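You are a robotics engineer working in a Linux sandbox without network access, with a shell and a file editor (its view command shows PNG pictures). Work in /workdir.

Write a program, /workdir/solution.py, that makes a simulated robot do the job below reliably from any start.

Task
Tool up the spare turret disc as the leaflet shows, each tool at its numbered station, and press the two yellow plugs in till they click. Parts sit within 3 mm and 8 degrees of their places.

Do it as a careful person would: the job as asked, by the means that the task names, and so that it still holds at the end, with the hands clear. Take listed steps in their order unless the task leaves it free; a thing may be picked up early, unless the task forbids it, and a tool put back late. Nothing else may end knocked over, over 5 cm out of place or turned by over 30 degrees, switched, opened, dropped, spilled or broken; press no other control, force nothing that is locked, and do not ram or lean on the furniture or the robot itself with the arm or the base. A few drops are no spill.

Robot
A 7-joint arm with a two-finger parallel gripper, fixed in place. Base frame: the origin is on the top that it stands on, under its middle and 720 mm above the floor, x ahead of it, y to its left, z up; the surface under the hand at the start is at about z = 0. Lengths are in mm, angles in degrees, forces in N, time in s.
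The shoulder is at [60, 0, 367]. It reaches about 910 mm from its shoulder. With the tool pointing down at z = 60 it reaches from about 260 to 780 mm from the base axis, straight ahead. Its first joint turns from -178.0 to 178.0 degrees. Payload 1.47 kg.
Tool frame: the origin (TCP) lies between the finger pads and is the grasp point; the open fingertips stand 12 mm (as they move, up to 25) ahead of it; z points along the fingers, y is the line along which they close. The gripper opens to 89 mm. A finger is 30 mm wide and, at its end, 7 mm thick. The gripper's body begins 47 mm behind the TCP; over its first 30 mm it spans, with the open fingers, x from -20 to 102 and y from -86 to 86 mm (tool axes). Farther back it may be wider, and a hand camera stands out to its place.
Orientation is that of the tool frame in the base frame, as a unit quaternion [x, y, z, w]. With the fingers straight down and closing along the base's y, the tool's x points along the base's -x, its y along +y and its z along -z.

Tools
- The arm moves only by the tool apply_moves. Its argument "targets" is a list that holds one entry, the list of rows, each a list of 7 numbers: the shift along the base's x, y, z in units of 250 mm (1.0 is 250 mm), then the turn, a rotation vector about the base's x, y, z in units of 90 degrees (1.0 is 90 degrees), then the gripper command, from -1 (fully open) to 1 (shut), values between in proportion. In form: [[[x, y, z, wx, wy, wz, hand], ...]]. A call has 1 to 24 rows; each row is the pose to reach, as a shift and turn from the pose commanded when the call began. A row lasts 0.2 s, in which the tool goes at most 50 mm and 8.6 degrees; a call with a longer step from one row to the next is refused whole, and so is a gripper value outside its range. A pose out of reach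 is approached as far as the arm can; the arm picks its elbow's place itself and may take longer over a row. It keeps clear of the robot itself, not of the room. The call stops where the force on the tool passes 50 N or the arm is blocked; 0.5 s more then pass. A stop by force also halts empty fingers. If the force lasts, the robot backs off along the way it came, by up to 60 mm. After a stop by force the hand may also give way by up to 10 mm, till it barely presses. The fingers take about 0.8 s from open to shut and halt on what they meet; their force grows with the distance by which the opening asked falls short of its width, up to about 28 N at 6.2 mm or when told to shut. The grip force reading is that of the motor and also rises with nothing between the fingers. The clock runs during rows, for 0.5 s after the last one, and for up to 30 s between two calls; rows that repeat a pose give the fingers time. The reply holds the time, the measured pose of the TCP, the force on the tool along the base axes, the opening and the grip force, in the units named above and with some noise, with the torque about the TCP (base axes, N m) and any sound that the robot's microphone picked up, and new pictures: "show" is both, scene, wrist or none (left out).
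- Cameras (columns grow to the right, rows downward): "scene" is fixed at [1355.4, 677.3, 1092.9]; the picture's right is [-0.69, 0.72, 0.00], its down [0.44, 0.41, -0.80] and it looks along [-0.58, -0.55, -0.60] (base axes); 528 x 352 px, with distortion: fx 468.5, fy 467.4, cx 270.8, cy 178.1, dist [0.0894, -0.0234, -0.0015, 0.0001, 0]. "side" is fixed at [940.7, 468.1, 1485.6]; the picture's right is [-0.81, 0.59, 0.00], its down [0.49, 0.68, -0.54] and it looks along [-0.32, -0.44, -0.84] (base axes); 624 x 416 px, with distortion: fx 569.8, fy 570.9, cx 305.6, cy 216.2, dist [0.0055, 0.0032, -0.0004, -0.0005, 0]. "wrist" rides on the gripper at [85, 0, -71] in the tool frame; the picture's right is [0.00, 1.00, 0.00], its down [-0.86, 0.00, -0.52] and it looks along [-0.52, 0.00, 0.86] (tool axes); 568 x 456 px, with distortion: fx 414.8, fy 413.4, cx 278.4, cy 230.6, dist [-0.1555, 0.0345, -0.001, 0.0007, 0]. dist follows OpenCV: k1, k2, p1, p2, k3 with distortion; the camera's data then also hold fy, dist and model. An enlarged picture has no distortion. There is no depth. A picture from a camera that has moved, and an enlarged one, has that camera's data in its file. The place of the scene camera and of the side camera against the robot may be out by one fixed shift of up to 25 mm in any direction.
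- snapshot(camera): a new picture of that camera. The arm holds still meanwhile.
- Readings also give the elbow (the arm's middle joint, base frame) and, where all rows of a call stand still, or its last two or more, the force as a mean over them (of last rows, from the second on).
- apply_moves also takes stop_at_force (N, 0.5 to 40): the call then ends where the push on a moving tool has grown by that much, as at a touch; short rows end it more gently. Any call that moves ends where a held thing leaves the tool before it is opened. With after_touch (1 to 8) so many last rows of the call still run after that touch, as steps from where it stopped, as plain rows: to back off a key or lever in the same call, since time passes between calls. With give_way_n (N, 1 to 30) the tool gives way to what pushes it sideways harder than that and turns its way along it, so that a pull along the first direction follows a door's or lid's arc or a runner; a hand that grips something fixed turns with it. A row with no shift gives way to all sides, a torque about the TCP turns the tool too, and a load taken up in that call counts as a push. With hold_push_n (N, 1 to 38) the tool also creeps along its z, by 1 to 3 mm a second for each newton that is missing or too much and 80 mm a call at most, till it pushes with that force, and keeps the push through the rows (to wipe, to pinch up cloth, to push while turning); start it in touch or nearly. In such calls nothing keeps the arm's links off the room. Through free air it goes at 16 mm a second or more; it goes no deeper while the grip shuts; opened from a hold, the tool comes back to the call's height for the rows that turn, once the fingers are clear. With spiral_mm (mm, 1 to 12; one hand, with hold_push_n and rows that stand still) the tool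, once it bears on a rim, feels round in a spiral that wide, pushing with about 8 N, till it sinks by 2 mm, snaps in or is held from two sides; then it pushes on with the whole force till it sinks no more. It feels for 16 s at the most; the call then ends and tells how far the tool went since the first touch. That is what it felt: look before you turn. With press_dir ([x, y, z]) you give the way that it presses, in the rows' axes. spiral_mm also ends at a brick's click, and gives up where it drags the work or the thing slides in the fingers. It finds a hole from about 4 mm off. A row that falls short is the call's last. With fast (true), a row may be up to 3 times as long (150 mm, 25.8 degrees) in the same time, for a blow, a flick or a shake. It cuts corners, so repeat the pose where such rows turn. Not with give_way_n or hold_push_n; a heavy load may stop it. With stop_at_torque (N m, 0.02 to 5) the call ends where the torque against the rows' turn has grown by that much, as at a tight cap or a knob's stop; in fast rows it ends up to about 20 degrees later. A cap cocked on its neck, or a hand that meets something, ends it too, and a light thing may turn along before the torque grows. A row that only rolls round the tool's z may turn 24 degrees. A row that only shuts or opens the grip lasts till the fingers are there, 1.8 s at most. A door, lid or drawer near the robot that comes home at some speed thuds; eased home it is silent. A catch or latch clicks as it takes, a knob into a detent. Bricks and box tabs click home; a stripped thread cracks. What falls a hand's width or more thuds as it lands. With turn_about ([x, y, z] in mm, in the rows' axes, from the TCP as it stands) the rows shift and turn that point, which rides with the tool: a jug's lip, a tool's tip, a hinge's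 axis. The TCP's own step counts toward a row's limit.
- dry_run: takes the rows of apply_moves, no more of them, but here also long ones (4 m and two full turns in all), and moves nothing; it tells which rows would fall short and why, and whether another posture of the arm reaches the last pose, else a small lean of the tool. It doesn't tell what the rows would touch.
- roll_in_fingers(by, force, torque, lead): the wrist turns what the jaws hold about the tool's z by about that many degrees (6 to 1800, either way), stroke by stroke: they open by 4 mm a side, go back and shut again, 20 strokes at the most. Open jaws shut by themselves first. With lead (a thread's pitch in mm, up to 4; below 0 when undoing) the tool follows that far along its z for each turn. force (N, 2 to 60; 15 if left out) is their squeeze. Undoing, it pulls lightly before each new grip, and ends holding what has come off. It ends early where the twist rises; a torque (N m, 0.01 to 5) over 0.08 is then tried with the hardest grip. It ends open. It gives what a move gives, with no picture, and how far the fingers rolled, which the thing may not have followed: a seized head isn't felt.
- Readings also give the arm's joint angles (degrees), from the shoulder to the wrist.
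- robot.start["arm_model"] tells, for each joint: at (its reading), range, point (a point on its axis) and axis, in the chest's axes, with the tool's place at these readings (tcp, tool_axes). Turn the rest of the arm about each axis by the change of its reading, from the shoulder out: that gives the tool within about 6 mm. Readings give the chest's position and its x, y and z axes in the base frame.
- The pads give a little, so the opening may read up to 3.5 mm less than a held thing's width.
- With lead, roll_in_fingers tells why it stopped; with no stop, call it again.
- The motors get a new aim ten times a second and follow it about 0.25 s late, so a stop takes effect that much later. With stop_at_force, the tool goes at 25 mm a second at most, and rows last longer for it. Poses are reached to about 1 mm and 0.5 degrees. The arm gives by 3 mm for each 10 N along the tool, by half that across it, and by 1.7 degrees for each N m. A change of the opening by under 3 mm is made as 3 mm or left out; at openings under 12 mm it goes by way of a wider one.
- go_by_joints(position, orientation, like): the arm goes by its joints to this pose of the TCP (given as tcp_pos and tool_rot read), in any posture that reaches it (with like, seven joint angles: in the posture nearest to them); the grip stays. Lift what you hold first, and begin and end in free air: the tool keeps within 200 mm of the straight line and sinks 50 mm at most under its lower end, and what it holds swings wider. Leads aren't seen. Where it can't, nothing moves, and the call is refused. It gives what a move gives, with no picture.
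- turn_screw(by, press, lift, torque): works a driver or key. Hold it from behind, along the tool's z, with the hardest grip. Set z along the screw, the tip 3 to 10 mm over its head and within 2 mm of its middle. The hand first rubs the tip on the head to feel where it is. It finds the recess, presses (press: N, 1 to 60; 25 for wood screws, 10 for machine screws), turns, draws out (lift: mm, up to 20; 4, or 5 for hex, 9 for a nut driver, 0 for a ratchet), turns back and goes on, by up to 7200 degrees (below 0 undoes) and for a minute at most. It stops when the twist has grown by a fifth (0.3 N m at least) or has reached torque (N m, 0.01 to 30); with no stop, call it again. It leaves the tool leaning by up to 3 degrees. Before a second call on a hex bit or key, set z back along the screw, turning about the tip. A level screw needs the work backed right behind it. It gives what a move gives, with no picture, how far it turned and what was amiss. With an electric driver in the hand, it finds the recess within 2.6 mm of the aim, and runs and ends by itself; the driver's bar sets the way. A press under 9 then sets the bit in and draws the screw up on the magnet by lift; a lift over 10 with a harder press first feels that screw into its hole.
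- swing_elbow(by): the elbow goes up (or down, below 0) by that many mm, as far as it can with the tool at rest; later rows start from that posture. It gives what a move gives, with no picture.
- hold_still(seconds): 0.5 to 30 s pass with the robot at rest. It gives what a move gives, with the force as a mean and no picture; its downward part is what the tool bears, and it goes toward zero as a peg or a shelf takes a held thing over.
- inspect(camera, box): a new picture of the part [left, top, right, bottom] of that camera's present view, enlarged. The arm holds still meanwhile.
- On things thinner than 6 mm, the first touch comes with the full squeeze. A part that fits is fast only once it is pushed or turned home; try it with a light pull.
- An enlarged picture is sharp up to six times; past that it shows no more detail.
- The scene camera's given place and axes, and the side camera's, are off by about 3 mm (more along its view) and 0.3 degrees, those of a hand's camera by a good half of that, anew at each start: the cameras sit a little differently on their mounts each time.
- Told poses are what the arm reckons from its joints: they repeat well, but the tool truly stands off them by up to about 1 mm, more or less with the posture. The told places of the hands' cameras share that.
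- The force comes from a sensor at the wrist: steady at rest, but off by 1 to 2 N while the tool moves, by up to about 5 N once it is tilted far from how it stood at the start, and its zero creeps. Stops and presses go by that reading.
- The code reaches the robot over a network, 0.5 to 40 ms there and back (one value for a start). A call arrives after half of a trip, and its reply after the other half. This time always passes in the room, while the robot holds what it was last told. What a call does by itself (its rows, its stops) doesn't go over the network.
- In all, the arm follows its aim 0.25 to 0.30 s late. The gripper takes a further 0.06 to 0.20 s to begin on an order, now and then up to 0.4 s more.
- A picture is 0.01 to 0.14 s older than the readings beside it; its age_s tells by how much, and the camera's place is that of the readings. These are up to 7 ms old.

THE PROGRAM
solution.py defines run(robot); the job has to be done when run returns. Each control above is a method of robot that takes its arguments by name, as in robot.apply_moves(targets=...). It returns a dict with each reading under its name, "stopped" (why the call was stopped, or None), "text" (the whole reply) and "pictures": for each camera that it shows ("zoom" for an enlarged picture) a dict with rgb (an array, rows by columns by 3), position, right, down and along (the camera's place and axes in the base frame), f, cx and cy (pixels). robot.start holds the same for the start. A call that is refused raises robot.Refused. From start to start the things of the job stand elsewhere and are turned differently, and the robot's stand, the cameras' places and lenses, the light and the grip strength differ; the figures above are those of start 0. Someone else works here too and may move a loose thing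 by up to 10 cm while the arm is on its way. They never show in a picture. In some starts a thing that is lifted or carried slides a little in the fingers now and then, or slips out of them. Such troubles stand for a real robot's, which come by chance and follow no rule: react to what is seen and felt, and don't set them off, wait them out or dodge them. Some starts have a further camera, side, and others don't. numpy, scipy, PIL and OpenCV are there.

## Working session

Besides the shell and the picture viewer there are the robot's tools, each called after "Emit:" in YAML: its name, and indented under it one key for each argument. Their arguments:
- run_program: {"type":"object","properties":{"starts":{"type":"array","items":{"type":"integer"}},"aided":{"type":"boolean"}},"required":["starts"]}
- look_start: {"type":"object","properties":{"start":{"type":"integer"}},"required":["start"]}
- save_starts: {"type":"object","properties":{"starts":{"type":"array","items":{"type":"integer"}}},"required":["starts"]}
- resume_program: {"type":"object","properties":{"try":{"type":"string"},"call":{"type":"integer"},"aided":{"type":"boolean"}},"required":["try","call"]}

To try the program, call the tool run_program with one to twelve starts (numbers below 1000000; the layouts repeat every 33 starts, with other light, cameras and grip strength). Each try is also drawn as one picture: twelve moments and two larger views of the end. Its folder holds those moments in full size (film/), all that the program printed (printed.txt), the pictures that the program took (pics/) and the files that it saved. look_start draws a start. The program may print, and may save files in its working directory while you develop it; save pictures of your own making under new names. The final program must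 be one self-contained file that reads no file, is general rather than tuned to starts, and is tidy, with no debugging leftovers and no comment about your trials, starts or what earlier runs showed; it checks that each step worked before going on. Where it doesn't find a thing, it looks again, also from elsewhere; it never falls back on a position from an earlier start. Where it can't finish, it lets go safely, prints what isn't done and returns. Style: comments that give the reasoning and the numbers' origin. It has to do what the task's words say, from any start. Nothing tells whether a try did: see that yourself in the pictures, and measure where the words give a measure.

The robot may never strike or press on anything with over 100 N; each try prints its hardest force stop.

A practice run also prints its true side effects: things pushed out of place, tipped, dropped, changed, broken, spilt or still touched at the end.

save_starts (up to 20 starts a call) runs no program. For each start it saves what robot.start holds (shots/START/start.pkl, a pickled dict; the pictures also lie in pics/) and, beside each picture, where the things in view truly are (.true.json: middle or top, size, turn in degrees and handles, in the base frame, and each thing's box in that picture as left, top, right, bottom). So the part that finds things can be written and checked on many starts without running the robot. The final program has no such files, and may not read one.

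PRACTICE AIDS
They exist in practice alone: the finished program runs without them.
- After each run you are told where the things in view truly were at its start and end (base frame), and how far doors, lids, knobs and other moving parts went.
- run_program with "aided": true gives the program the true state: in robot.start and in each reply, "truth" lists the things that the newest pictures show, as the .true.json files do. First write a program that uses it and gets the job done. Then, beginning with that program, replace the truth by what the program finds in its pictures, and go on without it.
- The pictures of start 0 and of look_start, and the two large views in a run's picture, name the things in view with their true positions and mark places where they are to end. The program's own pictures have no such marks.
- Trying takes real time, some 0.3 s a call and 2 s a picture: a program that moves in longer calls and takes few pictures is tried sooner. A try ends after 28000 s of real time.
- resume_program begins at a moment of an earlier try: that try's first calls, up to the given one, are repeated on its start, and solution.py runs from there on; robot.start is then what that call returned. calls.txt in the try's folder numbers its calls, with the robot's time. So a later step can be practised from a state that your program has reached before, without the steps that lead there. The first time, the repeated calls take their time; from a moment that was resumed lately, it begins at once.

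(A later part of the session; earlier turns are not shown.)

```bash
cd /workdir && cat src/35_scene.py src/90_dev.py devlib.py show.py build.sh
```

```text
# ----------------------------------------------------------------- the scene

def find_table(pictures):
    """The table as the rectangle round the largest stretch of wood at z = 0."""
    cells = cells_over((-1200, -1200), (1200, 1200), 10)
    votes = np.zeros(cells.shape[:2])
    for picture in pictures:
        window = Window(picture, [Body(MOUNT, np.eye(4))])
        index, shows = window.look_up(place(inverse(picture.pose), np.dstack([cells, 0 * votes])))
        wooden = likelihoods(window.colours)[PAINT["wood"]].ravel() > 3
        votes += shows * np.where(wooden[index], 1, -0.4)
    wood = cv2.morphologyEx((votes > 0).astype(np.uint8), cv2.MORPH_OPEN, np.ones((4, 4)))
    count, labels, stats, _ = cv2.connectedComponentsWithStats(wood)
    if count < 2:
        return None
    top = np.isin(labels, 1 + np.flatnonzero(stats[1:, cv2.CC_STAT_AREA] > 0.15 * stats[1:, cv2.CC_STAT_AREA].max()))
    (x, y), (length, width), angle = cv2.minAreaRect(cells[top].astype(np.float32))
    length, width = length / 2 - 30, width / 2 - 30  # short of the edges, where the floor shows
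    slab = block((-length, length), (-width, width), (-30, 0), "wood")
    return Body(Shape([slab]), pose((x, y, 0), turn(Z, angle)))


def find_fixture(shape, plan, cells, pictures, bodies):
    """A large thing that stands flat on the table, sought round the broadest patches of its paint in a plan."""
    broad = cv2.GaussianBlur(np.maximum(plan, 0), (0, 0), 5)
    spots = [spot for spot in peaks(broad, cells, 0.2)
             if all(b.shape.distance(place(inverse(b.pose), (*spot, 20))) > 10 for b in bodies)]
    found = []
    for spot in spots[:3]:
        about = np.array([*spot, shape.middle[2]])
        windows = windows_on(pictures, bodies, about, shape.radius + 90)
        x, y, yaw = grid(range(-90, 91, 30), range(-90, 91, 30), range(0, 360, 15)).T
        seeds = pose(np.column_stack([x, y, 0 * x]) + about, turn(Z, yaw)) @ pose(-shape.middle)
        seeds = seeds[np.argsort(-evidence(shape, seeds, windows, 3)[0])[:10]]
        found.append(climb(shape, seeds, windows, (12, 12, 0, 0, 0, 6)))
    return max(found, key=lambda f: f[1], default=(None, 0, 0))


def read_numbers(disc, pictures):
    """The disc turned so that its x axis points to station 1, and the lead of that reading over the next.

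    The printed numbers are compared with drawn ones.  All stand upright for someone at station 1.
    """
    size, scale = 48, 0.5
    drawn = np.zeros((8, size, size), np.uint8)
    for k, digit in enumerate(drawn):
        cv2.putText(digit, str(k + 1), (10, 39), cv2.FONT_HERSHEY_SIMPLEX, 1.45, 255, 4)
    drawn = cv2.GaussianBlur(np.hstack(drawn).astype(np.float32), (0, 0), 2)
    patch = np.dstack([*(np.mgrid[:size, :size] - size / 2) * scale, np.zeros((size, size))])
    spots = np.hstack([patch + on_disc(k, NUMBER_RADIUS) for k in range(1, 9)])
    turns = [disc.pose @ pose(rot=turn(Z, 45 * k)) for k in range(8)]
    agreement = []
    for T in turns:
        views = [cv2.remap(p.colours, np.float32(p.pixels(place(T, spots))), None, cv2.INTER_LINEAR, None,
                           cv2.BORDER_REPLICATE)[..., 0] for p in pictures]
        agreement.append(np.corrcoef(drawn.ravel(), -np.median(views, axis=0).ravel())[0, 1])
    return Body(DISC, turns[np.argmax(agreement)]), np.diff(np.sort(agreement))[-1]


def holes_of(bodies):
    """The middle and radius of each hole's mouth."""
    return [(place(b.pose, mark.at), mark.radius) for b in bodies for mark in b.shape.marks if mark.depth > 20]


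def resting_poses(kind, spot, holes):
    """Groups of poses in which a part may lie round a spot: one for each way to rest, one for holes."""
    points, _, paints, _ = kind.skin
    heart = points[paints == PAINT[kind.paint]].mean(0)
    groups = []
    for rest in kind.rests:
        plain = kind.turned and abs(rest[2, 2]) > 0.99
        shifts = np.linspace(-10, 10, 7 if plain else 3)
        x, y, yaw = grid(shifts, shifts, [0] if plain else range(0, 360, 18)).T
        groups.append(pose(np.column_stack([x + spot[0], y + spot[1], 0 * x]), turn(Z, yaw) @ rest) @ pose(-heart))
    return groups + [pose(mouth, turn(Z, np.arange(0, 360, 360 if kind.turned else 10)))
                     for mouth, _ in holes if norm(mouth[:2] - spot[:2]) < 25]


def sharpened(body, windows):
    """The part fitted to the pictures' edges, and the share that match.  One nearly on end is taken to be quite so."""
    fitted, matched, _ = fit_edges(body, windows, (3, 3, 2, 4, 4, 5), (7, 5, 4, 3, 2))
    axis = fitted.pose[:3, 2]
    if abs(axis[2]) > np.cos(np.radians(3.5)):
        righting = np.concatenate([np.zeros(3), rotation_vector(swing(axis, Z * np.sign(axis[2])))])
        fitted = Body(body.shape, nudged(fitted.pose, fitted.middle, righting))
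        fitted, matched, _ = fit_edges(fitted, windows, (2, 2, 1, 0, 0, 3), (3, 2, 2))
    return Body(body.shape, fitted.pose, body.agreement), matched


LOOK_ALIKES = {paint: [kind for kind in KINDS if kind.paint in paints]
               for paints in (("brass", "yellow"), ("black", "steel")) for paint in paints}


class Scene:
    """What is known of the bench: the fixtures, the loose parts, and the parts seated in the disc."""

    def __init__(self):
        self.fixtures, self.loose, self.seated = [Body(MOUNT, np.eye(4))], [], {}
        self.table = self.disc = None

    def firm(self):
        return [*self.fixtures, *[self.disc] * bool(self.disc), *self.seated.values()]

    def bodies(self, but=None):
        return [b for b in self.firm() + self.loose if b is not but]

    def windows(self, pictures, body, most=5):
        """Windows on a body, in which everything else is drawn."""
        return windows_on(pictures, self.bodies(but=body), body.middle, body.shape.radius + 20, most)

    def cells(self, step):
        corners = place(self.table.pose, self.table.shape.corners)
        return cells_over(corners.min(0) - 20, corners.max(0) + 20, step)

    def find_fixtures(self, pictures):
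        """Looks for the table and the large things on it, and tells whether all were found."""
        self.fixtures, self.disc, self.table = self.fixtures[:1], None, find_table(pictures)
        if not self.table:
            return False
        self.fixtures.append(self.table)
        cells, wholes = self.cells(8), [Window(picture, self.fixtures) for picture in pictures]
        sought = [(DISC, "alu", 50), (HOLDER_RACK, "orange", 35), (TOOL_RACK, "slate", 35),
                  (LEAFLET, "paper", 110), (TOOL_LIST, "paper", 110)]
        plans = {height: plan_view(wholes, cells, height) for height in {height for *_, height in sought}}
        for shape, paint, height in sought:
            found, _, agreement = find_fixture(shape, plans[height][PAINT[paint]], cells, pictures, self.bodies())
            note("fixture", paint, agreement) #dev
            if agreement > 0.2:
                body = Body(shape, found)
                body = fit_edges(body, self.windows(pictures, body), (8, 8, 0, 0, 0, 4), (10, 8, 6, 4, 3, 2))[0]
                if shape is DISC:
                    self.disc = body
                else:
                    self.fixtures.append(body)
        return len(self.firm()) == 2 + len(sought)

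    def refit_fixtures(self, pictures):
        for k, body in list(enumerate(self.fixtures))[2:]:
            self.fixtures[k] = fit_edges(body, self.windows(pictures, body), (3, 3, 0, 0, 0, 1))[0]

    def identify(self, kinds, spot, windows, earlier=None):
        """The part that best explains what is at a spot; None if nothing does.

        Colours give each kind's best upright pose and its best other pose.  Edges then decide between the near ones.
        """
        ground = Relief(self.firm(), -3)  # narrowed, so that an error of 3 mm does not set a part on an edge
        found = []
        for kind in kinds:
            outside = np.vstack([kind.corners[::3], kind.skin[0][::4]])

            def settle(poses):
                return raised(poses, -ground.room(place(poses, outside)))

            def climbed(seeds):
                T, total, agreement = climb(kind, seeds, windows, (3, 3, 0, 4, 4, 9), settle, kind.oddness)
                return total, Body(kind, T, agreement)

            seeds = [earlier.pose[None]] if earlier and earlier.shape is kind else []
            for group in map(settle, resting_poses(kind, spot, holes_of(self.firm()))):
                seeds.append(group[np.argsort(-evidence(kind, group, windows, 3)[0])[:2]])
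            seeds = np.vstack(seeds)
            upright = seeds[:, 2, 2] > 0.9
            found += [climbed(seeds[upright]), climbed(seeds[~upright])]
            lying = found[-1][1].pose
            if abs(lying[2, 2]) < 0.6:  # it may as well lie end for end
                found.append(climbed(nudged(lying, place(lying, kind.middle), np.array([0, 0, 0, 0, 0, 180]))[None]))
        most = max(total for total, _ in found)
        best, least = None, 0
        for total, body in found:
            if total > max(0.8 * most, 300) and body.agreement > 0.2:
                body, matched = sharpened(body, windows)
                body.note = total, body.agreement, matched #dev
                on_board = Relief(self.fixtures).under(body.middle) > 60  # print is no part
                if total * (0.6 + matched) > least and not on_board:
                    best, least = body, total * (0.6 + matched)
        return best

    def find_parts(self, pictures, cells):
        """Adds the parts that these pictures show on a grid of places and that are not yet known.

        Plain paints come first; steel mirrors what is round it, so it is sought in what is left.
        """
        def likely(windows, cells):
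            layers = [plan_view(windows, cells, height)[[PAINT[p] for p in paints]].max(0) for height in (10, 30, 50, 72)]
            return np.max([cv2.GaussianBlur(layer, (0, 0), 1.0) for layer in layers], axis=0)

        known = None
        for paints, rivals in ((["brass", "yellow"], []), (["black"], ["steel"]), (["steel"], [])):
            if known != len(self.loose):
                known, wholes = len(self.loose), [Window(picture, self.bodies(), cells=300) for picture in pictures]
            for spot in peaks(likely(wholes, cells), cells, 0.15)[:16]:
                windows = windows_on(pictures, self.bodies(), np.array([*spot, 40]), 95)
                if windows and likely(windows, cells_over(spot - 8, spot + 9, 4)).max() > 0.15:
                    body = self.identify([kind for kind in KINDS if kind.paint in paints + rivals], spot, windows)
                    self.loose += [body] * bool(body)

    def revise(self, pictures, about, reach):
        """Brings what is known within `reach` of a place up to date with close pictures of it."""
        for earlier in [body for body in self.loose if norm((body.middle - about)[:2]) < reach]:
            windows = windows_on(pictures, self.bodies(but=earlier), earlier.middle, 85)
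            if windows and agreement_of(earlier, windows)[1] > 250:
                self.loose.remove(earlier)
                body = self.identify(LOOK_ALIKES[earlier.shape.paint], earlier.middle, windows, earlier)
                self.loose += [body] * bool(body)
        self.find_parts(pictures, cells_over(about - reach, about + reach, 4))


# ---- development recorder (not in the final program)
import pickle, time, traceback, os
WATCHDOG = 1100; _LOG = None; _STATE = dict(t=0, truth={}, n=0, calls=0, t0=time.time())
SH = {'round': ROUND, 'brass': SLEEVE, 'spot': SPOT_DRILL, 'twist': TWIST_DRILL, 'countersink': COUNTERSINK, 'thread': TAP, 'square': SQUARE, 'yellow': PLUG}
SHAPES = dict(MOUNT=MOUNT, DISC=DISC, HOLDER_RACK=HOLDER_RACK, TOOL_RACK=TOOL_RACK, LEAFLET=LEAFLET, TOOL_LIST=TOOL_LIST, **{k.name: k for k in KINDS})
def _fmt(a):
    if isinstance(a, np.ndarray): return '[' + ' '.join(('%.0f' if a.size == 7 else '%.1f') % v for v in a.ravel()) + ']'
    if isinstance(a, (float, np.floating)): return '%.2f' % a
    if isinstance(a, tuple): return '(' + ' '.join(map(_fmt, a)) + ')'
    return str(a)
def note(*args):
    if _LOG: print('%3d %6.1f' % (_STATE['calls'], _STATE['t']), *map(_fmt, args), file=_LOG, flush=True)
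def truth_near(T):
    th = [t for t in _STATE.get('last', []) if t['name'].split()[0] in SH and norm((np.array(t['centre']) - T[:3, 3])[:2]) < 30]
    return ' '.join('%s%s y%d T%d' % (t['name'][:6], t['centre'], t['yaw'], t['tilt']) for t in th)
def _pack(b):
    name = [k for k, v in SHAPES.items() if v is b.shape]
    return (name[0] if name else b.shape.corners.max(0), b.pose)
def keep(job, tag, pictures, about):
    if not _LOG: return
    sc = job.scene; _STATE['n'] += 1
    d = dict(tag=tag, about=about, seat=job.arm.camera.seat, wood=job.arm.camera.wood, shots=[(p.number, p.gap) for p in pictures], fixtures=[_pack(b) for b in sc.fixtures], disc=sc.disc and sc.disc.pose,
             loose=[_pack(b) for b in sc.loose], seated=[_pack(b) for b in sc.seated.values()], held=job.arm.held and _pack(job.arm.held), truth=list(_STATE['truth'].values()), tool=job.arm.tool, joints=job.arm.joints, calls=_STATE['calls'])
    os.makedirs('kept', exist_ok=True); pickle.dump(d, open('kept/%03d_%s.pkl' % (_STATE['n'], tag), 'wb'))
    note('kept', _STATE['n'], tag, 'pics', [p.number for p in pictures])
def compare(loose, th, allp=False):
    out = []; left = list(loose)
    for t in th:
        S = SH.get(t['name'].split()[0])
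        if S is None: continue
        b = min(left, key=lambda b: norm(b.middle - t['centre']), default=None)
        if b is None or norm(b.middle - t['centre']) > 35: out.append('MISSING %s %s T%d' % (S.name, t['centre'], t['tilt'])); continue
        left.remove(b); tilt = angle_between(b.pose[:3, 2], Z); e = b.middle - t['centre']
        dy = 0 if S.turned or t['tilt'] > 20 else wrap(heading(b.pose[:3, 0]) - t['yaw'])
        if allp or b.shape is not S or norm(e) > 3.5 or abs(tilt - t['tilt']) > 9 or abs(dy) > 6:
            out.append('%s%s %s e%s T%d/%d dy%.0f %s' % ('' if b.shape is S else 'WRONG ' + b.shape.name + ' for ', S.name, np.int_(t['centre']), _fmt(e), tilt, t['tilt'], dy, _fmt(getattr(b, 'note', 0))))
    return out + ['EXTRA %s %s T%d %s' % (b.shape.name, _fmt(b.middle), angle_between(b.pose[:3, 2], Z), _fmt(getattr(b, 'note', 0))) for b in left]
def report(job, tag, about=np.zeros(3), reach=9999):
    sc = job.scene; near = lambda p: norm((p - about)[:2]) < reach
    B = [b for b in sc.loose + list(sc.seated.values()) if near(b.middle)]
    for line in compare(B, [t for t in _STATE['truth'].values() if near(np.array(t['centre']))], reach < 999): note('   ', tag, line)
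class _Recorder:
    def __init__(s, robot): s.r = robot; s.start = robot.start; s.Refused = robot.Refused
    def __getattr__(s, name):
        def call(**kw):
            if _STATE['t'] > WATCHDOG: raise SystemError('watchdog')
            r = getattr(s.r, name)(**kw); _STATE['calls'] += 1; _STATE['t'] = r.get('time', _STATE['t'])
            if r.get('truth') and r.get('pictures'):
                _STATE['last'] = r['truth']
                if _STATE.get('moved'): _STATE['truth'] = {}; _STATE['moved'] = False
                for t in r['truth']: _STATE['truth'][t['name'], tuple(np.int_(t['centre']) // 6)] = t
            if name == 'go_by_joints': print('%3d %6.1f' % (_STATE['calls'], _STATE['t']), 'joints', _fmt(np.array(kw['like'])), _fmt(np.array(r['joint angles'])), _fmt(np.array(r['tcp_pos']) - kw['position']), r['stopped'] or '', file=_STATE['moves'], flush=True)
            if name == 'apply_moves':
                opts = {k: v for k, v in kw.items() if k != 'targets'}; rows = np.array(kw['targets'][0])
                if rows[0, 6] > 0.99: _STATE['moved'] = True
                extra = [l for l in r['text'].split('\n') if l.split(':')[0] not in ('time', 'tcp_pos', 'tool_rot', 'wrist_force', 'moment', 'finger_gap', 'grasp_force', 'joint angles', 'elbow', 'chest position', 'chest axes', 'mean force', "joints allow a turn about the tool's z of")]
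                print('%3d %6.1f' % (_STATE['calls'], _STATE['t']), len(rows), _fmt(rows[-1, :3] * 250), _fmt(rows[-1, 3:6] * 90), opts or '', '->', r['tcp_pos'], r['wrist_force'], r['finger_gap'], _fmt(np.array(r['joint angles'])), *extra, file=_STATE['moves'], flush=True)
                if extra and not (len(extra) == 1 and ('as much as was asked' in extra[0] or 'stops so far' in extra[0])): note('  ..', *extra)
            return r
        return call
_look = Arm.look
def _look_dev(self):
    p = _look(self); _STATE['pics'] = p.number = _STATE.get('pics', 0) + 1; p.gap = self.gap
    return p
Arm.look = _look_dev
_run = run
def run(robot):
    global _LOG
    _LOG = open('log.txt', 'w'); _STATE['moves'] = open('moves.txt', 'w')
    try: _run(_Recorder(robot))
    except Exception:
        note('CRASH', traceback.format_exc()); print(traceback.format_exc()[-600:])
    import resource
    note('end: real', time.time() - _STATE['t0'], 'cpu', time.process_time(), 'MB', resource.getrusage(0).ru_maxrss // 1024)
import pickle,time,glob,os,sys
for _f in sorted(glob.glob('/workdir/src/[1-9][05]_*.py')):
    exec(compile(open(_f).read(),_f,'exec'))
def sheet(ims,cols,out='v/m.png',names=None):
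    H=max(i.shape[0] for i in ims); W=max(i.shape[1] for i in ims)
    rows=(len(ims)+cols-1)//cols; M=np.zeros((rows*H,cols*W,3),np.uint8)
    for k,i in enumerate(ims):
        M[k//cols*H:k//cols*H+i.shape[0],k%cols*W:k%cols*W+i.shape[1]]=i
        if names: cv2.putText(M,str(names[k]),(k%cols*W+3,k//cols*H+14),0,0.45,(255,0,0),1)
    cv2.imwrite(out,M[...,::-1])
SH={'round':ROUND,'brass':SLEEVE,'spot':SPOT_DRILL,'twist':TWIST_DRILL,'countersink':COUNTERSINK,'thread':TAP,'square':SQUARE,'yellow':PLUG}
def load(run):
    L=pickle.load(open(f'/workdir/runs/{run}/log.pkl','rb')); cam=Camera(L[0]['pic'])
    P={e['tag']:Picture(cam,e['pic'],e['state']['finger_gap']) for e in L}
    th={(t['name'],tuple(t['centre'])):t for e in L for t in e['truth'] or []}
    return cam,P,list(th.values())
def true_bodies(th):
    c=lambda n:np.array([t['centre'] for t in th if n in t['name']])
    yaw=[t['yaw'] for t in th if 'twist' in t['name']][0]+180; R=turn(Z,yaw)
    D=(c('twist')[0]+R@[181,6,0])*[1,1,0]
    B=[Body(Shape([block((-550,550),(-460,260),(-30,0),'wood')]),pose(D,R)),Body(MOUNT,np.eye(4)),Body(DISC,pose(D,R@turn(Z,90))),Body(HOLDER_RACK,pose(D+R@[285,30,0],R)),Body(TOOL_RACK,pose(D+R@[-265,30,0],R)),Body(TOOL_LIST,pose(D+R@[-230,-370,0],R))]
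    for t in th:
        if t['name']=='leaflet':
            Q=turn(Z,t['yaw']+180); B.append(Body(LEAFLET,pose(np.array(t['centre'])*[1,1,0]+Q@[0,96.5,0],Q)))
        elif t['tilt'] in (0,180):
            S=SH[t['name'].split()[0]]; Q=turn(Z,t['yaw'])@turn(X,t['tilt']); B.append(Body(S,pose(t['centre']-Q@S.middle,Q)))
    return B
def draw(p,bodies,s=1,col=(0,255,0)):
    im=cv2.resize(p.rgb,None,fx=s,fy=s,interpolation=cv2.INTER_CUBIC) if s!=1 else p.rgb.copy()
    for b in bodies:
        P,_,_=b.shape.seen_edges(place(inverse(b.pose),p.eye))
        for u in p.pixels(place(b.pose,P)):
            if abs(u).max()<3000: cv2.circle(im,tuple(((u+.5)*s*8-4).astype(int)),5,col,-1,cv2.LINE_AA,3)
    return im
fmt=_fmt; np.set_printoptions(suppress=True,linewidth=200)
import json
def shot(run,n):
    f=sorted(glob.glob(f'/workdir/runs/{run}/pics/*_wrist.json'),key=lambda f:int(f.split('/')[-1].split('_')[0]))[n]
    j=json.load(open(f)); j['rgb']=cv2.imread(f[:-4]+'png')[...,::-1].copy(); return j
def unpack(e):
    if isinstance(e[0],str): return Body(SHAPES[e[0]],e[1])
    l,w,_=e[0]; return Body(Shape([block((-l,l),(-w,w),(-30,0),'wood')]),e[1])
def kept(run,n):
    d=pickle.load(open(glob.glob(f'/workdir/runs/{run}/kept/{n:03d}_*')[0],'rb'))
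    cam=Camera(shot(run,1)); cam.seat=d['seat']; cam.wood=d['wood']
    sc=Scene(); sc.fixtures=[unpack(e) for e in d['fixtures']]; sc.table=sc.fixtures[1]; sc.disc=Body(DISC,d['disc'])
    sc.loose=[unpack(e) for e in d['loose']]; sc.seated={k:unpack(e) for k,e in enumerate(d['seated'])}
    d['held']=d['held'] and unpack(d['held'])
    return sc,[Picture(cam,shot(run,k),g) for k,g in d['shots']],d
def seat6(cam): return np.r_[cam.seat[:3,3],rotation_vector(cam.seat[:3,:3])].round(2)
from devlib import *
# show.py run n [scale]: the kept pictures with the scene as known before that step
sc,pics,d=kept(sys.argv[1],int(sys.argv[2]))
if d['tag']=='close': sc.revise(pics,d['about'],110)
B=sc.loose+list(sc.seated.values())+([Body(d['held'].shape,pics[0].hand.pose@d['held'].pose)] if d['held'] else [])
for b in sc.loose:
    if norm(b.middle-d['about'])<120: print(b.shape.name,b.middle.round(1),angle_between(b.pose[:3,2],Z).round(),fmt(getattr(b,'note',0)))
print(compare([b for b in B if norm(b.middle-d['about'])<120],[t for t in d['truth'] if norm(t['centre']-d['about'])<120],True))
sheet([draw(p,B,float(sys.argv[3]) if len(sys.argv)>3 else 1.5) for p in pics],2)
#!/bin/bash
# build.sh dev | final
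cd /workdir
if [ "$1" = final ]; then cat src/[0-8][05]_*.py | grep -v '#dev$' > solution.py
else cat src/[0-9][05]_*.py > solution.py; fi
python3 -c "compile(open('solution.py').read(),'solution.py','exec')" && wc -l solution.py
```

```bash
cd /workdir && cat src/40_arm.py src/50_plan.py
```

```text
# ------------------------------------------------------------------- the arm

OPEN = 89.0


def hand_rot(yaw, pitch=0.0):
    """Fingers down with the camera's side toward `yaw`; `pitch` swings the fingers toward that side."""
    return turn(Z, yaw) @ turn(Y, -pitch) @ np.diag([1.0, -1.0, -1.0])


class Kinematics:
    """Forward and inverse kinematics of the told arm model, for many postures at once."""

    def __init__(self, start):
        model = start["arm_model"]
        chest = pose(start["chest position"], np.transpose(start["chest axes"]))
        self.zero = np.array(model["at"])
        self.points = place(chest, model["point"])
        self.axes = unit(np.array(model["axis"]) @ chest[:3, :3].T)
        self.tool = chest @ pose(model["tcp"], Rotation.from_matrix(np.transpose(model["tool_axes"])).as_matrix())
        self.shoulder = self.points[0]
        # Well inside the joints' ranges; the elbow stays bent (it is straight at 23 degrees), the
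        # upper arm leans back only a little, and the hand stays off the forearm.
        self.low = np.array([-170, -55, -90, 40, -140, -65, -163])
        self.high = np.array([170, 100, 90, 173, 140, 135, 163])

    def links(self, joints):
        """How each link has moved from the model's posture: one pose for each posture and joint."""
        turns = np.radians(joints - self.zero)[..., None] * self.axes
        T = np.zeros((*joints.shape, 4, 4))
        T[..., :3, :3] = Rotation.from_rotvec(turns.reshape(-1, 3)).as_matrix().reshape(*joints.shape, 3, 3)
        T[..., :3, 3] = self.points - (T[..., :3, :3] @ self.points[..., None])[..., 0]
        T[..., 3, 3] = 1
        for k in range(1, 7):
            T[:, k] = T[:, k - 1] @ T[:, k]
        return T

    def forward(self, joints):
        return self.links(joints)[:, -1] @ self.tool

    def forearm(self, joints):
        """Points along the middle of the arm, from the elbow over the wrist to the flange."""
        links = self.links(joints)
        elbow, wrist, flange = (place(links[:, k], self.points[k]) for k in (3, 5, 6))
        return np.concatenate([np.linspace(elbow, wrist, 8, axis=1), np.linspace(wrist, flange, 3, axis=1)], axis=1)

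    def plain_posture(self, tools):
        """A first guess: the arm in one upright plane, elbow up, the last joint making the turn."""
        out = heading(tools[:, :3, 3] - 200 * tools[:, :3, 2] - self.shoulder)
        untilted = Rotation.from_matrix(tools[:, :3, :3] @ hand_rot(0)).as_quat()
        yaw = 2 * np.degrees(np.arctan2(untilted[:, 2], untilted[:, 3]))
        joints = np.tile([0.0, 15, 0, 110, 0, 50, 0], (len(tools), 1))
        joints[:, 0], joints[:, 6] = out, wrap(out - yaw)
        return joints

    def solve(self, tools, guess=None):
        """Postures for a stack of tool poses, and which of them are true and within the limits."""
        joints = self.plain_posture(tools) if guess is None else np.broadcast_to(guess, (len(tools), 7)).copy()
        lever = 250.0  # mm that weigh as much as a radian
        for step in range(24):
            links = self.links(joints)
            now = links[:, -1] @ self.tool
            miss = np.hstack([(tools - now)[:, :3, 3] / lever,
                              np.radians(rotation_vector(tools[:, :3, :3] @ np.swapaxes(now[:, :3, :3], 1, 2)))])
            axes = (links[..., :3, :3] @ self.axes[..., None])[..., 0]
            points = (links[..., :3, :3] @ self.points[..., None])[..., 0] + links[..., :3, 3]
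            J = np.concatenate([np.cross(axes, now[:, None, :3, 3] - points) / lever, axes], axis=2)
            # The spare freedom goes to keeping the two twisting joints near their middles.
            ease = -np.radians(joints) * [0, 0, 0.5, 0, 0.25, 0, 0] * (step < 16)
            rest = miss - (ease[:, None] @ J)[:, 0]
            damping = np.eye(6) * (0.02 if step < 8 else 0.001)
            change = ease + (J @ np.linalg.solve(np.swapaxes(J, 1, 2) @ J + damping, rest[..., None]))[..., 0]
            joints += np.degrees(change) / np.maximum(1, abs(change).max(1, keepdims=True) / 0.5)
            joints[:, 3] = np.maximum(joints[:, 3], 30)
        return joints, (norm(miss) < 0.004) & ((joints > self.low) & (joints < self.high)).all(1)


class Trouble(Exception):
    """A step did not work out; the job goes on from what is then seen."""

    def __init__(self, what, fell_at=None):
        super().__init__(what)
        self.fell_at = fell_at


class Arm:
    """The robot's controls in terms of poses, with its newest readings."""

    def __init__(self, robot):
        self.robot, self.kinematics = robot, Kinematics(robot.start)
        self.camera = Camera(robot.start["pictures"]["wrist"])
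        self.opening = OPEN  # the gap last asked for
        self.held = None  # the part between the fingers, as a body in the tool frame
        self.clicks = 0
        self._note(robot.start)

    def _note(self, reply):
        self.tool = pose(reply["tcp_pos"], Rotation.from_quat(reply["tool_rot"]).as_matrix())
        self.joints, self.gap = np.array(reply["joint angles"]), reply["finger_gap"]
        self.stopped = reply["stopped"]
        self.clicks += bool(re.search("heard:.*(snap|click)", reply["text"]))

    def _rows(self, shifts, turns, **options):
        rows = np.column_stack([shifts / 250, turns / 90, np.full(len(shifts), 1 - 2 * self.opening / OPEN)])
        self._note(self.robot.apply_moves(targets=[rows.tolist()], **options))
        if self.held and (self.gap < 8 or "left the tool" in str(self.stopped)):
            lost, self.held = self.held, None
            raise Trouble(f"the {lost.shape.name} slipped out of the fingers", place(self.tool, lost.middle))

    def follow(self, poses, pace=0.86, **options):
        """Goes through these poses on straight lines, in rows of that share of the longest allowed."""
        way = np.concatenate([self.tool[None], poses.reshape(-1, 4, 4)])
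        rots = Rotation.from_matrix(way[:, :3, :3])
        turns = np.degrees((rots[1:] * rots[:-1].inv()).magnitude())
        steps = np.maximum(norm(np.diff(way[:, :3, 3], axis=0)) / 50, turns / 8.6) / pace
        gone = np.concatenate([[0], np.cumsum(steps + 1e-6)])
        stops = np.linspace(0, gone[-1], int(gone[-1]) + 2)[1:]
        stops = np.append(stops, [gone[-1]] * (not options))  # a row more lets the arm catch up
        rows = pose(np.column_stack([np.interp(stops, gone, c) for c in way[:, :3, 3].T]), Slerp(gone, rots)(stops).as_matrix())
        for some in np.array_split(rows, len(rows) // 20 + 1):
            self._rows((some - self.tool)[:, :3, 3], rotation_vector(some[:, :3, :3] @ self.tool[:3, :3].T), **options)
            if self.stopped:
                break

    def sink(self, by, force):
        """Goes straight down, slowly, but no farther than till it pushes with that force."""
        self.follow(raised(self.tool, -by), stop_at_force=force)

    def rise(self, by):
        self.follow(raised(self.tool, by), pace=0.3)

    def stay(self, rows=1, **options):
        self._rows(np.zeros((rows, 3)), np.zeros((rows, 3)), **options)

    def set_gap(self, gap):
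        self.opening = gap
        self.stay()

    def look(self):
        return Picture(self.camera, self.robot.snapshot(camera="wrist")["pictures"]["wrist"], self.gap)

    def is_at(self, tool):
        return norm((tool - self.tool)[:3, 3]) < 5 and norm(rotation_vector(tool[:3, :3] @ self.tool[:3, :3].T)) < 3

    def _go_by_joints(self, tool, joints):
        """Rows let the elbow drift aside; this move also brings it back."""
        try:
            self._note(self.robot.go_by_joints(position=tool[:3, 3].tolist(), like=joints.tolist(),
                                               orientation=Rotation.from_matrix(tool[:3, :3]).as_quat().tolist()))
        except self.robot.Refused:
            note("refused", joints) #dev
            return False
        return True

    def travel(self, tool, joints, space):
        """Goes to a pose the way that the joints would, lifted as far as it takes to pass over everything.

        The arm cuts corners, so rising, crossing and sinking are calls of their own.
        """
        postures = np.linspace(self.joints, joints, 48)
        way = self.kinematics.forward(postures)
        way[0], way[-1] = self.tool, tool
        cloud = np.vstack([hand_shape(round(gap)).shell for gap in (self.gap, max(self.opening, self.gap))]
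                          + ([place(self.held.pose, self.held.shape.shell)] if self.held else []))
        need = np.maximum(space.lift_to_cross(way, postures, cloud), 0)
        need = cv2.dilate(need, np.ones((5, 1))).ravel()
        way = raised(way, np.minimum(np.maximum.accumulate(need), np.maximum.accumulate(need[::-1])[::-1]))
        if way[0, 2, 3] > self.tool[2, 3] + 3:
            self.follow(way[0])
        drifted = abs(self.joints[2]) > 25 and not self.held and need.max() < 10
        if not (drifted and self._go_by_joints(tool, joints)):
            self.follow(way[1:])
        if not (self.is_at(way[-1]) or self.is_at(tool)):
            raise Trouble(f"the arm did not get there ({self.stopped})")
        if self.tool[2, 3] > tool[2, 3] + 5:
            self.follow(tool)


# ------------------------------------------------------------------ planning

# Choices are ranked by a cost: 1 is about what leaning the hand by 60 degrees is worth.

class Space:
    """The free room over the bench, with these bodies on it."""

    def __init__(self, kinematics, bodies):
        self.kinematics = kinematics
        self.relief = lru_cache(lambda margin: Relief(bodies, margin))

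    def lift_for_arm(self, joints):
        """How much too low the forearm is, taken as 110 mm thick."""
        return 55 - self.relief(55).room(self.kinematics.forearm(joints))

    def lift_to_cross(self, tools, joints, cloud):
        """How much too low these poses are for moving sideways.

        A part on the table that was overlooked would stand 87 mm high at the most.
        """
        points = place(tools, cloud)
        return np.max([25 - self.relief(14).room(points), 95 - points[..., 2].min(1), self.lift_for_arm(joints) + 20], axis=0)

    def postures(self, tools, guess=None):
        """The postures for these poses and their costs, which rise toward the limits and are infinite beyond."""
        joints, reached = self.kinematics.solve(tools, guess)
        spare = np.minimum(joints - self.kinematics.low, self.kinematics.high - joints)
        cost = 0.4 * np.exp(-spare / 15).sum(1) + 0.3 * ((joints[:, [2, 4, 6]] / [60, 90, 160]) ** 2).sum(1)
        return joints, np.where(reached & (self.lift_for_arm(joints) < 0), cost, np.inf)

    def viewpoints(self, about, joints, random):
        """Two poses and postures from which the camera has a close and open view of a place, from two sides."""
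        yaw, pitch, distance = grid(np.arange(0, 360, 20) + 20 * random.random(), range(-15, 61, 15), (235, 290, 370)).T
        cameras = hand_rot(yaw, pitch) @ CAMERA_MOUNT[:3, :3]
        backs = -cameras[:, :, 2]
        tools = pose(about + backs * distance[:, None], cameras) @ inverse(CAMERA_MOUNT)
        postures, cost = self.postures(tools)
        cost[self.lift_to_cross(tools, postures, hand_shape(OPEN).shell[::3]) > 0] = np.inf
        sights = about + ring(15, 0, n=6)[:, None] + backs[:, None, None] * np.arange(50, 235, 12)[:, None]
        cost += 4 * (self.relief(3).room(sights) < 0).mean(1) + distance / 70 + abs(angle_between(backs, Z) - 32) / 25
        for _ in range(2):
            k = np.argmin(cost + abs(postures - joints).max(1) / 100)
            if np.isfinite(cost[k]):
                joints = postures[k]
                yield tools[k], joints
                cost += np.maximum(42 - angle_between(backs, backs[k]), 0) / 8

    def free_spots(self, table, near):
        """A few places on the table, well apart, with room all round and in easy reach."""
        spots = cells_over((-700, -700), (700, 700), 20).reshape(-1, 2)
        spots = np.column_stack([spots, np.zeros(len(spots))])
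        spots = spots[table.shape.distance(place(inverse(table.pose), spots + ring(90, -1, n=8)[:, None])).max(0) < 0]
        crowding = sum((self.relief(14).under(spots[:, None] + ring(r, 0)) > 1).mean(1) * weight
                       for r, weight in ((15, 1000), (40, 1000), (65, 10), (90, 3), (130, 1)))
        cost = crowding + abs(norm((spots - self.kinematics.shoulder)[:, :2]) - 450) / 150 + norm(spots - near) / 500
        for _ in range(3):
            spot = spots[cost.argmin()]
            yield spot
            cost[norm(spots - spot) < 120] += 100


@lru_cache(None)
def grasps_on(kind, hold):
    """Poses of the tool in the part's frame that take it by this hold, and the cost of each.

    A good grasp has its contact spread wide, near the pads' middle and near the part's centre of weight.
    """
    frame = pose(hold.points.mean(0), swing(Y, hold.axis))
    contacts, outside = place(inverse(frame), hold.points), place(inverse(frame), kind.shell)
    proud = outside[abs(outside[:, 1]) > hold.width / 2 + 0.6] * [1, 0, 1]
    proud = proud[np.unique(proud // 2, axis=0, return_index=True)[1]]
    weight = place(inverse(frame), kind.skin[0].mean(0)) * [1, 0, 1]
    across, _, along = abs(contacts).max(0)
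    tips = grid(*(np.arange(-n, n + 1) * step for n, step in ((7, 2 + across / 10), (0, 0), (11, 1.5 + along / 11))))
    poses, costs = [], []
    for yaw, pitch in grid([0] if kind.turned and hold.axis is Y else [0, 180], np.arange(-180, 180, 7.5)):
        R = hand_rot(yaw, pitch)
        on_pad, beside = ((points - tips[:, None]) @ R for points in (contacts, proud))
        # The pads are 30 by 38 mm; their outer 1.5 mm are not counted on.
        touching = (abs(on_pad[..., 0]) < 13.5) & (abs(on_pad[..., 2] + 19) < 17.5)
        good = (touching.sum(1) >= 4) & ~((abs(beside[..., 0]) < 16.5) & (beside[..., 2] < 1.5)).any(1)
        share = touching[good] / touching[good].sum(1, keepdims=True)
        centre = share @ contacts
        spread = 1.5 + (share * norm(contacts - centre[:, None])).sum(1)
        x, _, z = ((centre - tips[good]) @ R).T
        costs.append((4 + 0.08 * norm(centre - weight)) / spread + (x / 20) ** 2 + ((z + 15) / 22) ** 2)
        poses.append(frame @ pose(tips[good] - finger_tip(hold.width) * R[:, 2], R))
    return np.concatenate(poses), np.concatenate(costs)


@dataclass
class Reach:
    """The hand at a part: its pose and posture, its opening when off the part, and how far it stops short."""
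    part: Body
    tool: np.ndarray
    joints: np.ndarray
    gap: float
    short: float


class Site:
    """A part where it is or is to be, and how well the hand can get at it there with each grasp.

    With `may_drop` the hand may let go that much above: the part is in its hole by then and slides home.
    """
    # Play between finger and part, room kept round other things, and the cost of making do with so little.
    FITS = [(9, 7, 0.0), (5, 3, 0.4), (2.5, 1, 1.5)]
    STEEPEST = 68

    def __init__(self, space, part, may_drop=0):
        self.space, self.part, self.may_drop = space, part, may_drop
        self.itself = Relief([part], 1)
        self.known = {}

    def frames(self, hold):
        """The part's pose, and those that a turned part can as well be thought to have."""
        rolls = np.zeros(1)
        if self.part.shape.turned and hold.axis is Y:
            up = self.part.pose[2, :3]
            rolls = np.arange(0, 360, 15) if abs(up[2]) > 0.97 else heading(up) + np.array([0, 180])
        return self.part.pose @ pose(rot=turn(Z, rolls))

    def lean_cost(self, tools):
        """The hand comes straight down, so the fingers have to close along a level line."""
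        lean = angle_between(tools[..., :3, 2], -Z)
        return np.where((lean < self.STEEPEST) & (abs(tools[..., 2, 1]) < 0.25), (lean / 60) ** 2, np.inf)

    def least_costs(self, hold):
        """What each grasp costs here at the very least."""
        frames = self.frames(hold)
        tools = frames[::len(frames) // 4 or 1, None] @ grasps_on(self.part.shape, hold)[0]
        tips = place(tools, grid((-15, 15), [0], [finger_tip(hold.width)]))
        return np.where(tips[..., 2].min(-1) > 1, self.lean_cost(tools), np.inf).min(0)

    def shortfall(self, tools, hold, play, margin, mind_part=True):
        """How much higher each pose would have to be for the hand to be 1.5 mm clear of other things."""
        gap = hold.width + 2 * play
        hand = hand_shape(round(gap))
        short = np.zeros(len(tools))
        for cloud in (hand.corners, hand.shell):
            left = np.flatnonzero(short <= self.may_drop)
            for some in np.array_split(left, len(left) // 300 + 1):
                points = place(tools[some], cloud)
                # The tips swing forward as they close.
                ahead = max(finger_tip(hold.width) - finger_tip(gap), 0) * tools[some, None, :3, 2]
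                short[some] = np.maximum(1.5 - self.space.relief(margin).room(points + ahead), 0)
                short[some[mind_part & (self.itself.room(points) < 0)]] = np.inf
        return short

    def rate(self, hold, numbers):
        """The cost here of each of these grasps, and the reach that goes with it."""
        new = [k for k in numbers if (hold, k) not in self.known]
        if new:
            frames = self.frames(hold)
            tools = (frames @ grasps_on(self.part.shape, hold)[0][new, None]).reshape(-1, 4, 4)
            lean = self.lean_cost(tools)
            fit, short, gap = np.full((3, len(tools)), np.inf)
            for play, margin, cost in self.FITS:
                left = np.flatnonzero(np.isfinite(lean) & (fit > cost))
                above = self.shortfall(tools[left], hold, play, margin)
                costs = np.where(above <= self.may_drop, cost + 0.1 * above, np.inf)
                better = costs < fit[left]
                fit[left[better]], short[left[better]], gap[left[better]] = costs[better], above[better], hold.width + 2 * play
            left, joints = np.flatnonzero(np.isfinite(fit)), np.zeros((len(tools), 7))
            if len(left):
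                joints[left], cost = self.space.postures(raised(tools[left], short[left]))
                fit[left] += lean[left] + np.maximum(cost, self.space.postures(raised(tools[left], 80), joints[left])[1])
            for k, j in zip(new, fit.reshape(len(new), -1).argmin(1) + len(frames) * np.arange(len(new))):
                part = Body(self.part.shape, frames[j % len(frames)])
                self.known[hold, k] = fit[j], Reach(part, tools[j], joints[j], gap[j], short[j])
        return [self.known[hold, k] for k in numbers]


@dataclass
class Transfer:
    cost: float
    hold: Hold = None
    start: Reach = None
    end: Reach = None


def best_transfer(start, end, whim, most=9.0):
    """The cheapest way to take a part from one site to another in one grasp.

    Grasps are tried in the order of their least costs, till no better one can come.  `whim` adds
    to the costs, so that a second attempt need not repeat the first.
    """
    best = Transfer(most)
    for hold in start.part.shape.holds:
        own = grasps_on(start.part.shape, hold)[1]
        own = own + whim(len(own))
        least = own + start.least_costs(hold) + end.least_costs(hold) + 0.3
        order = np.argsort(least)[:np.isfinite(least).sum()]
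        while len(order) and least[order[0]] < best.cost:
            size = 24 if best.hold else 60
            numbers, order = order[:size], order[size:]
            starts = {k: rated for k, rated in zip(numbers, start.rate(hold, numbers)) if own[k] + rated[0] < best.cost}
            for (k, (there, taking)), (cost, leaving) in zip(starts.items(), end.rate(hold, list(starts))):
                if own[k] + there + cost < best.cost:
                    best = Transfer(own[k] + there + cost, hold, taking, leaving)
            if best.hold and len(order) and least[order[0]] > best.cost - 1.0:
                break
    return best if best.hold else Transfer(np.inf)
```

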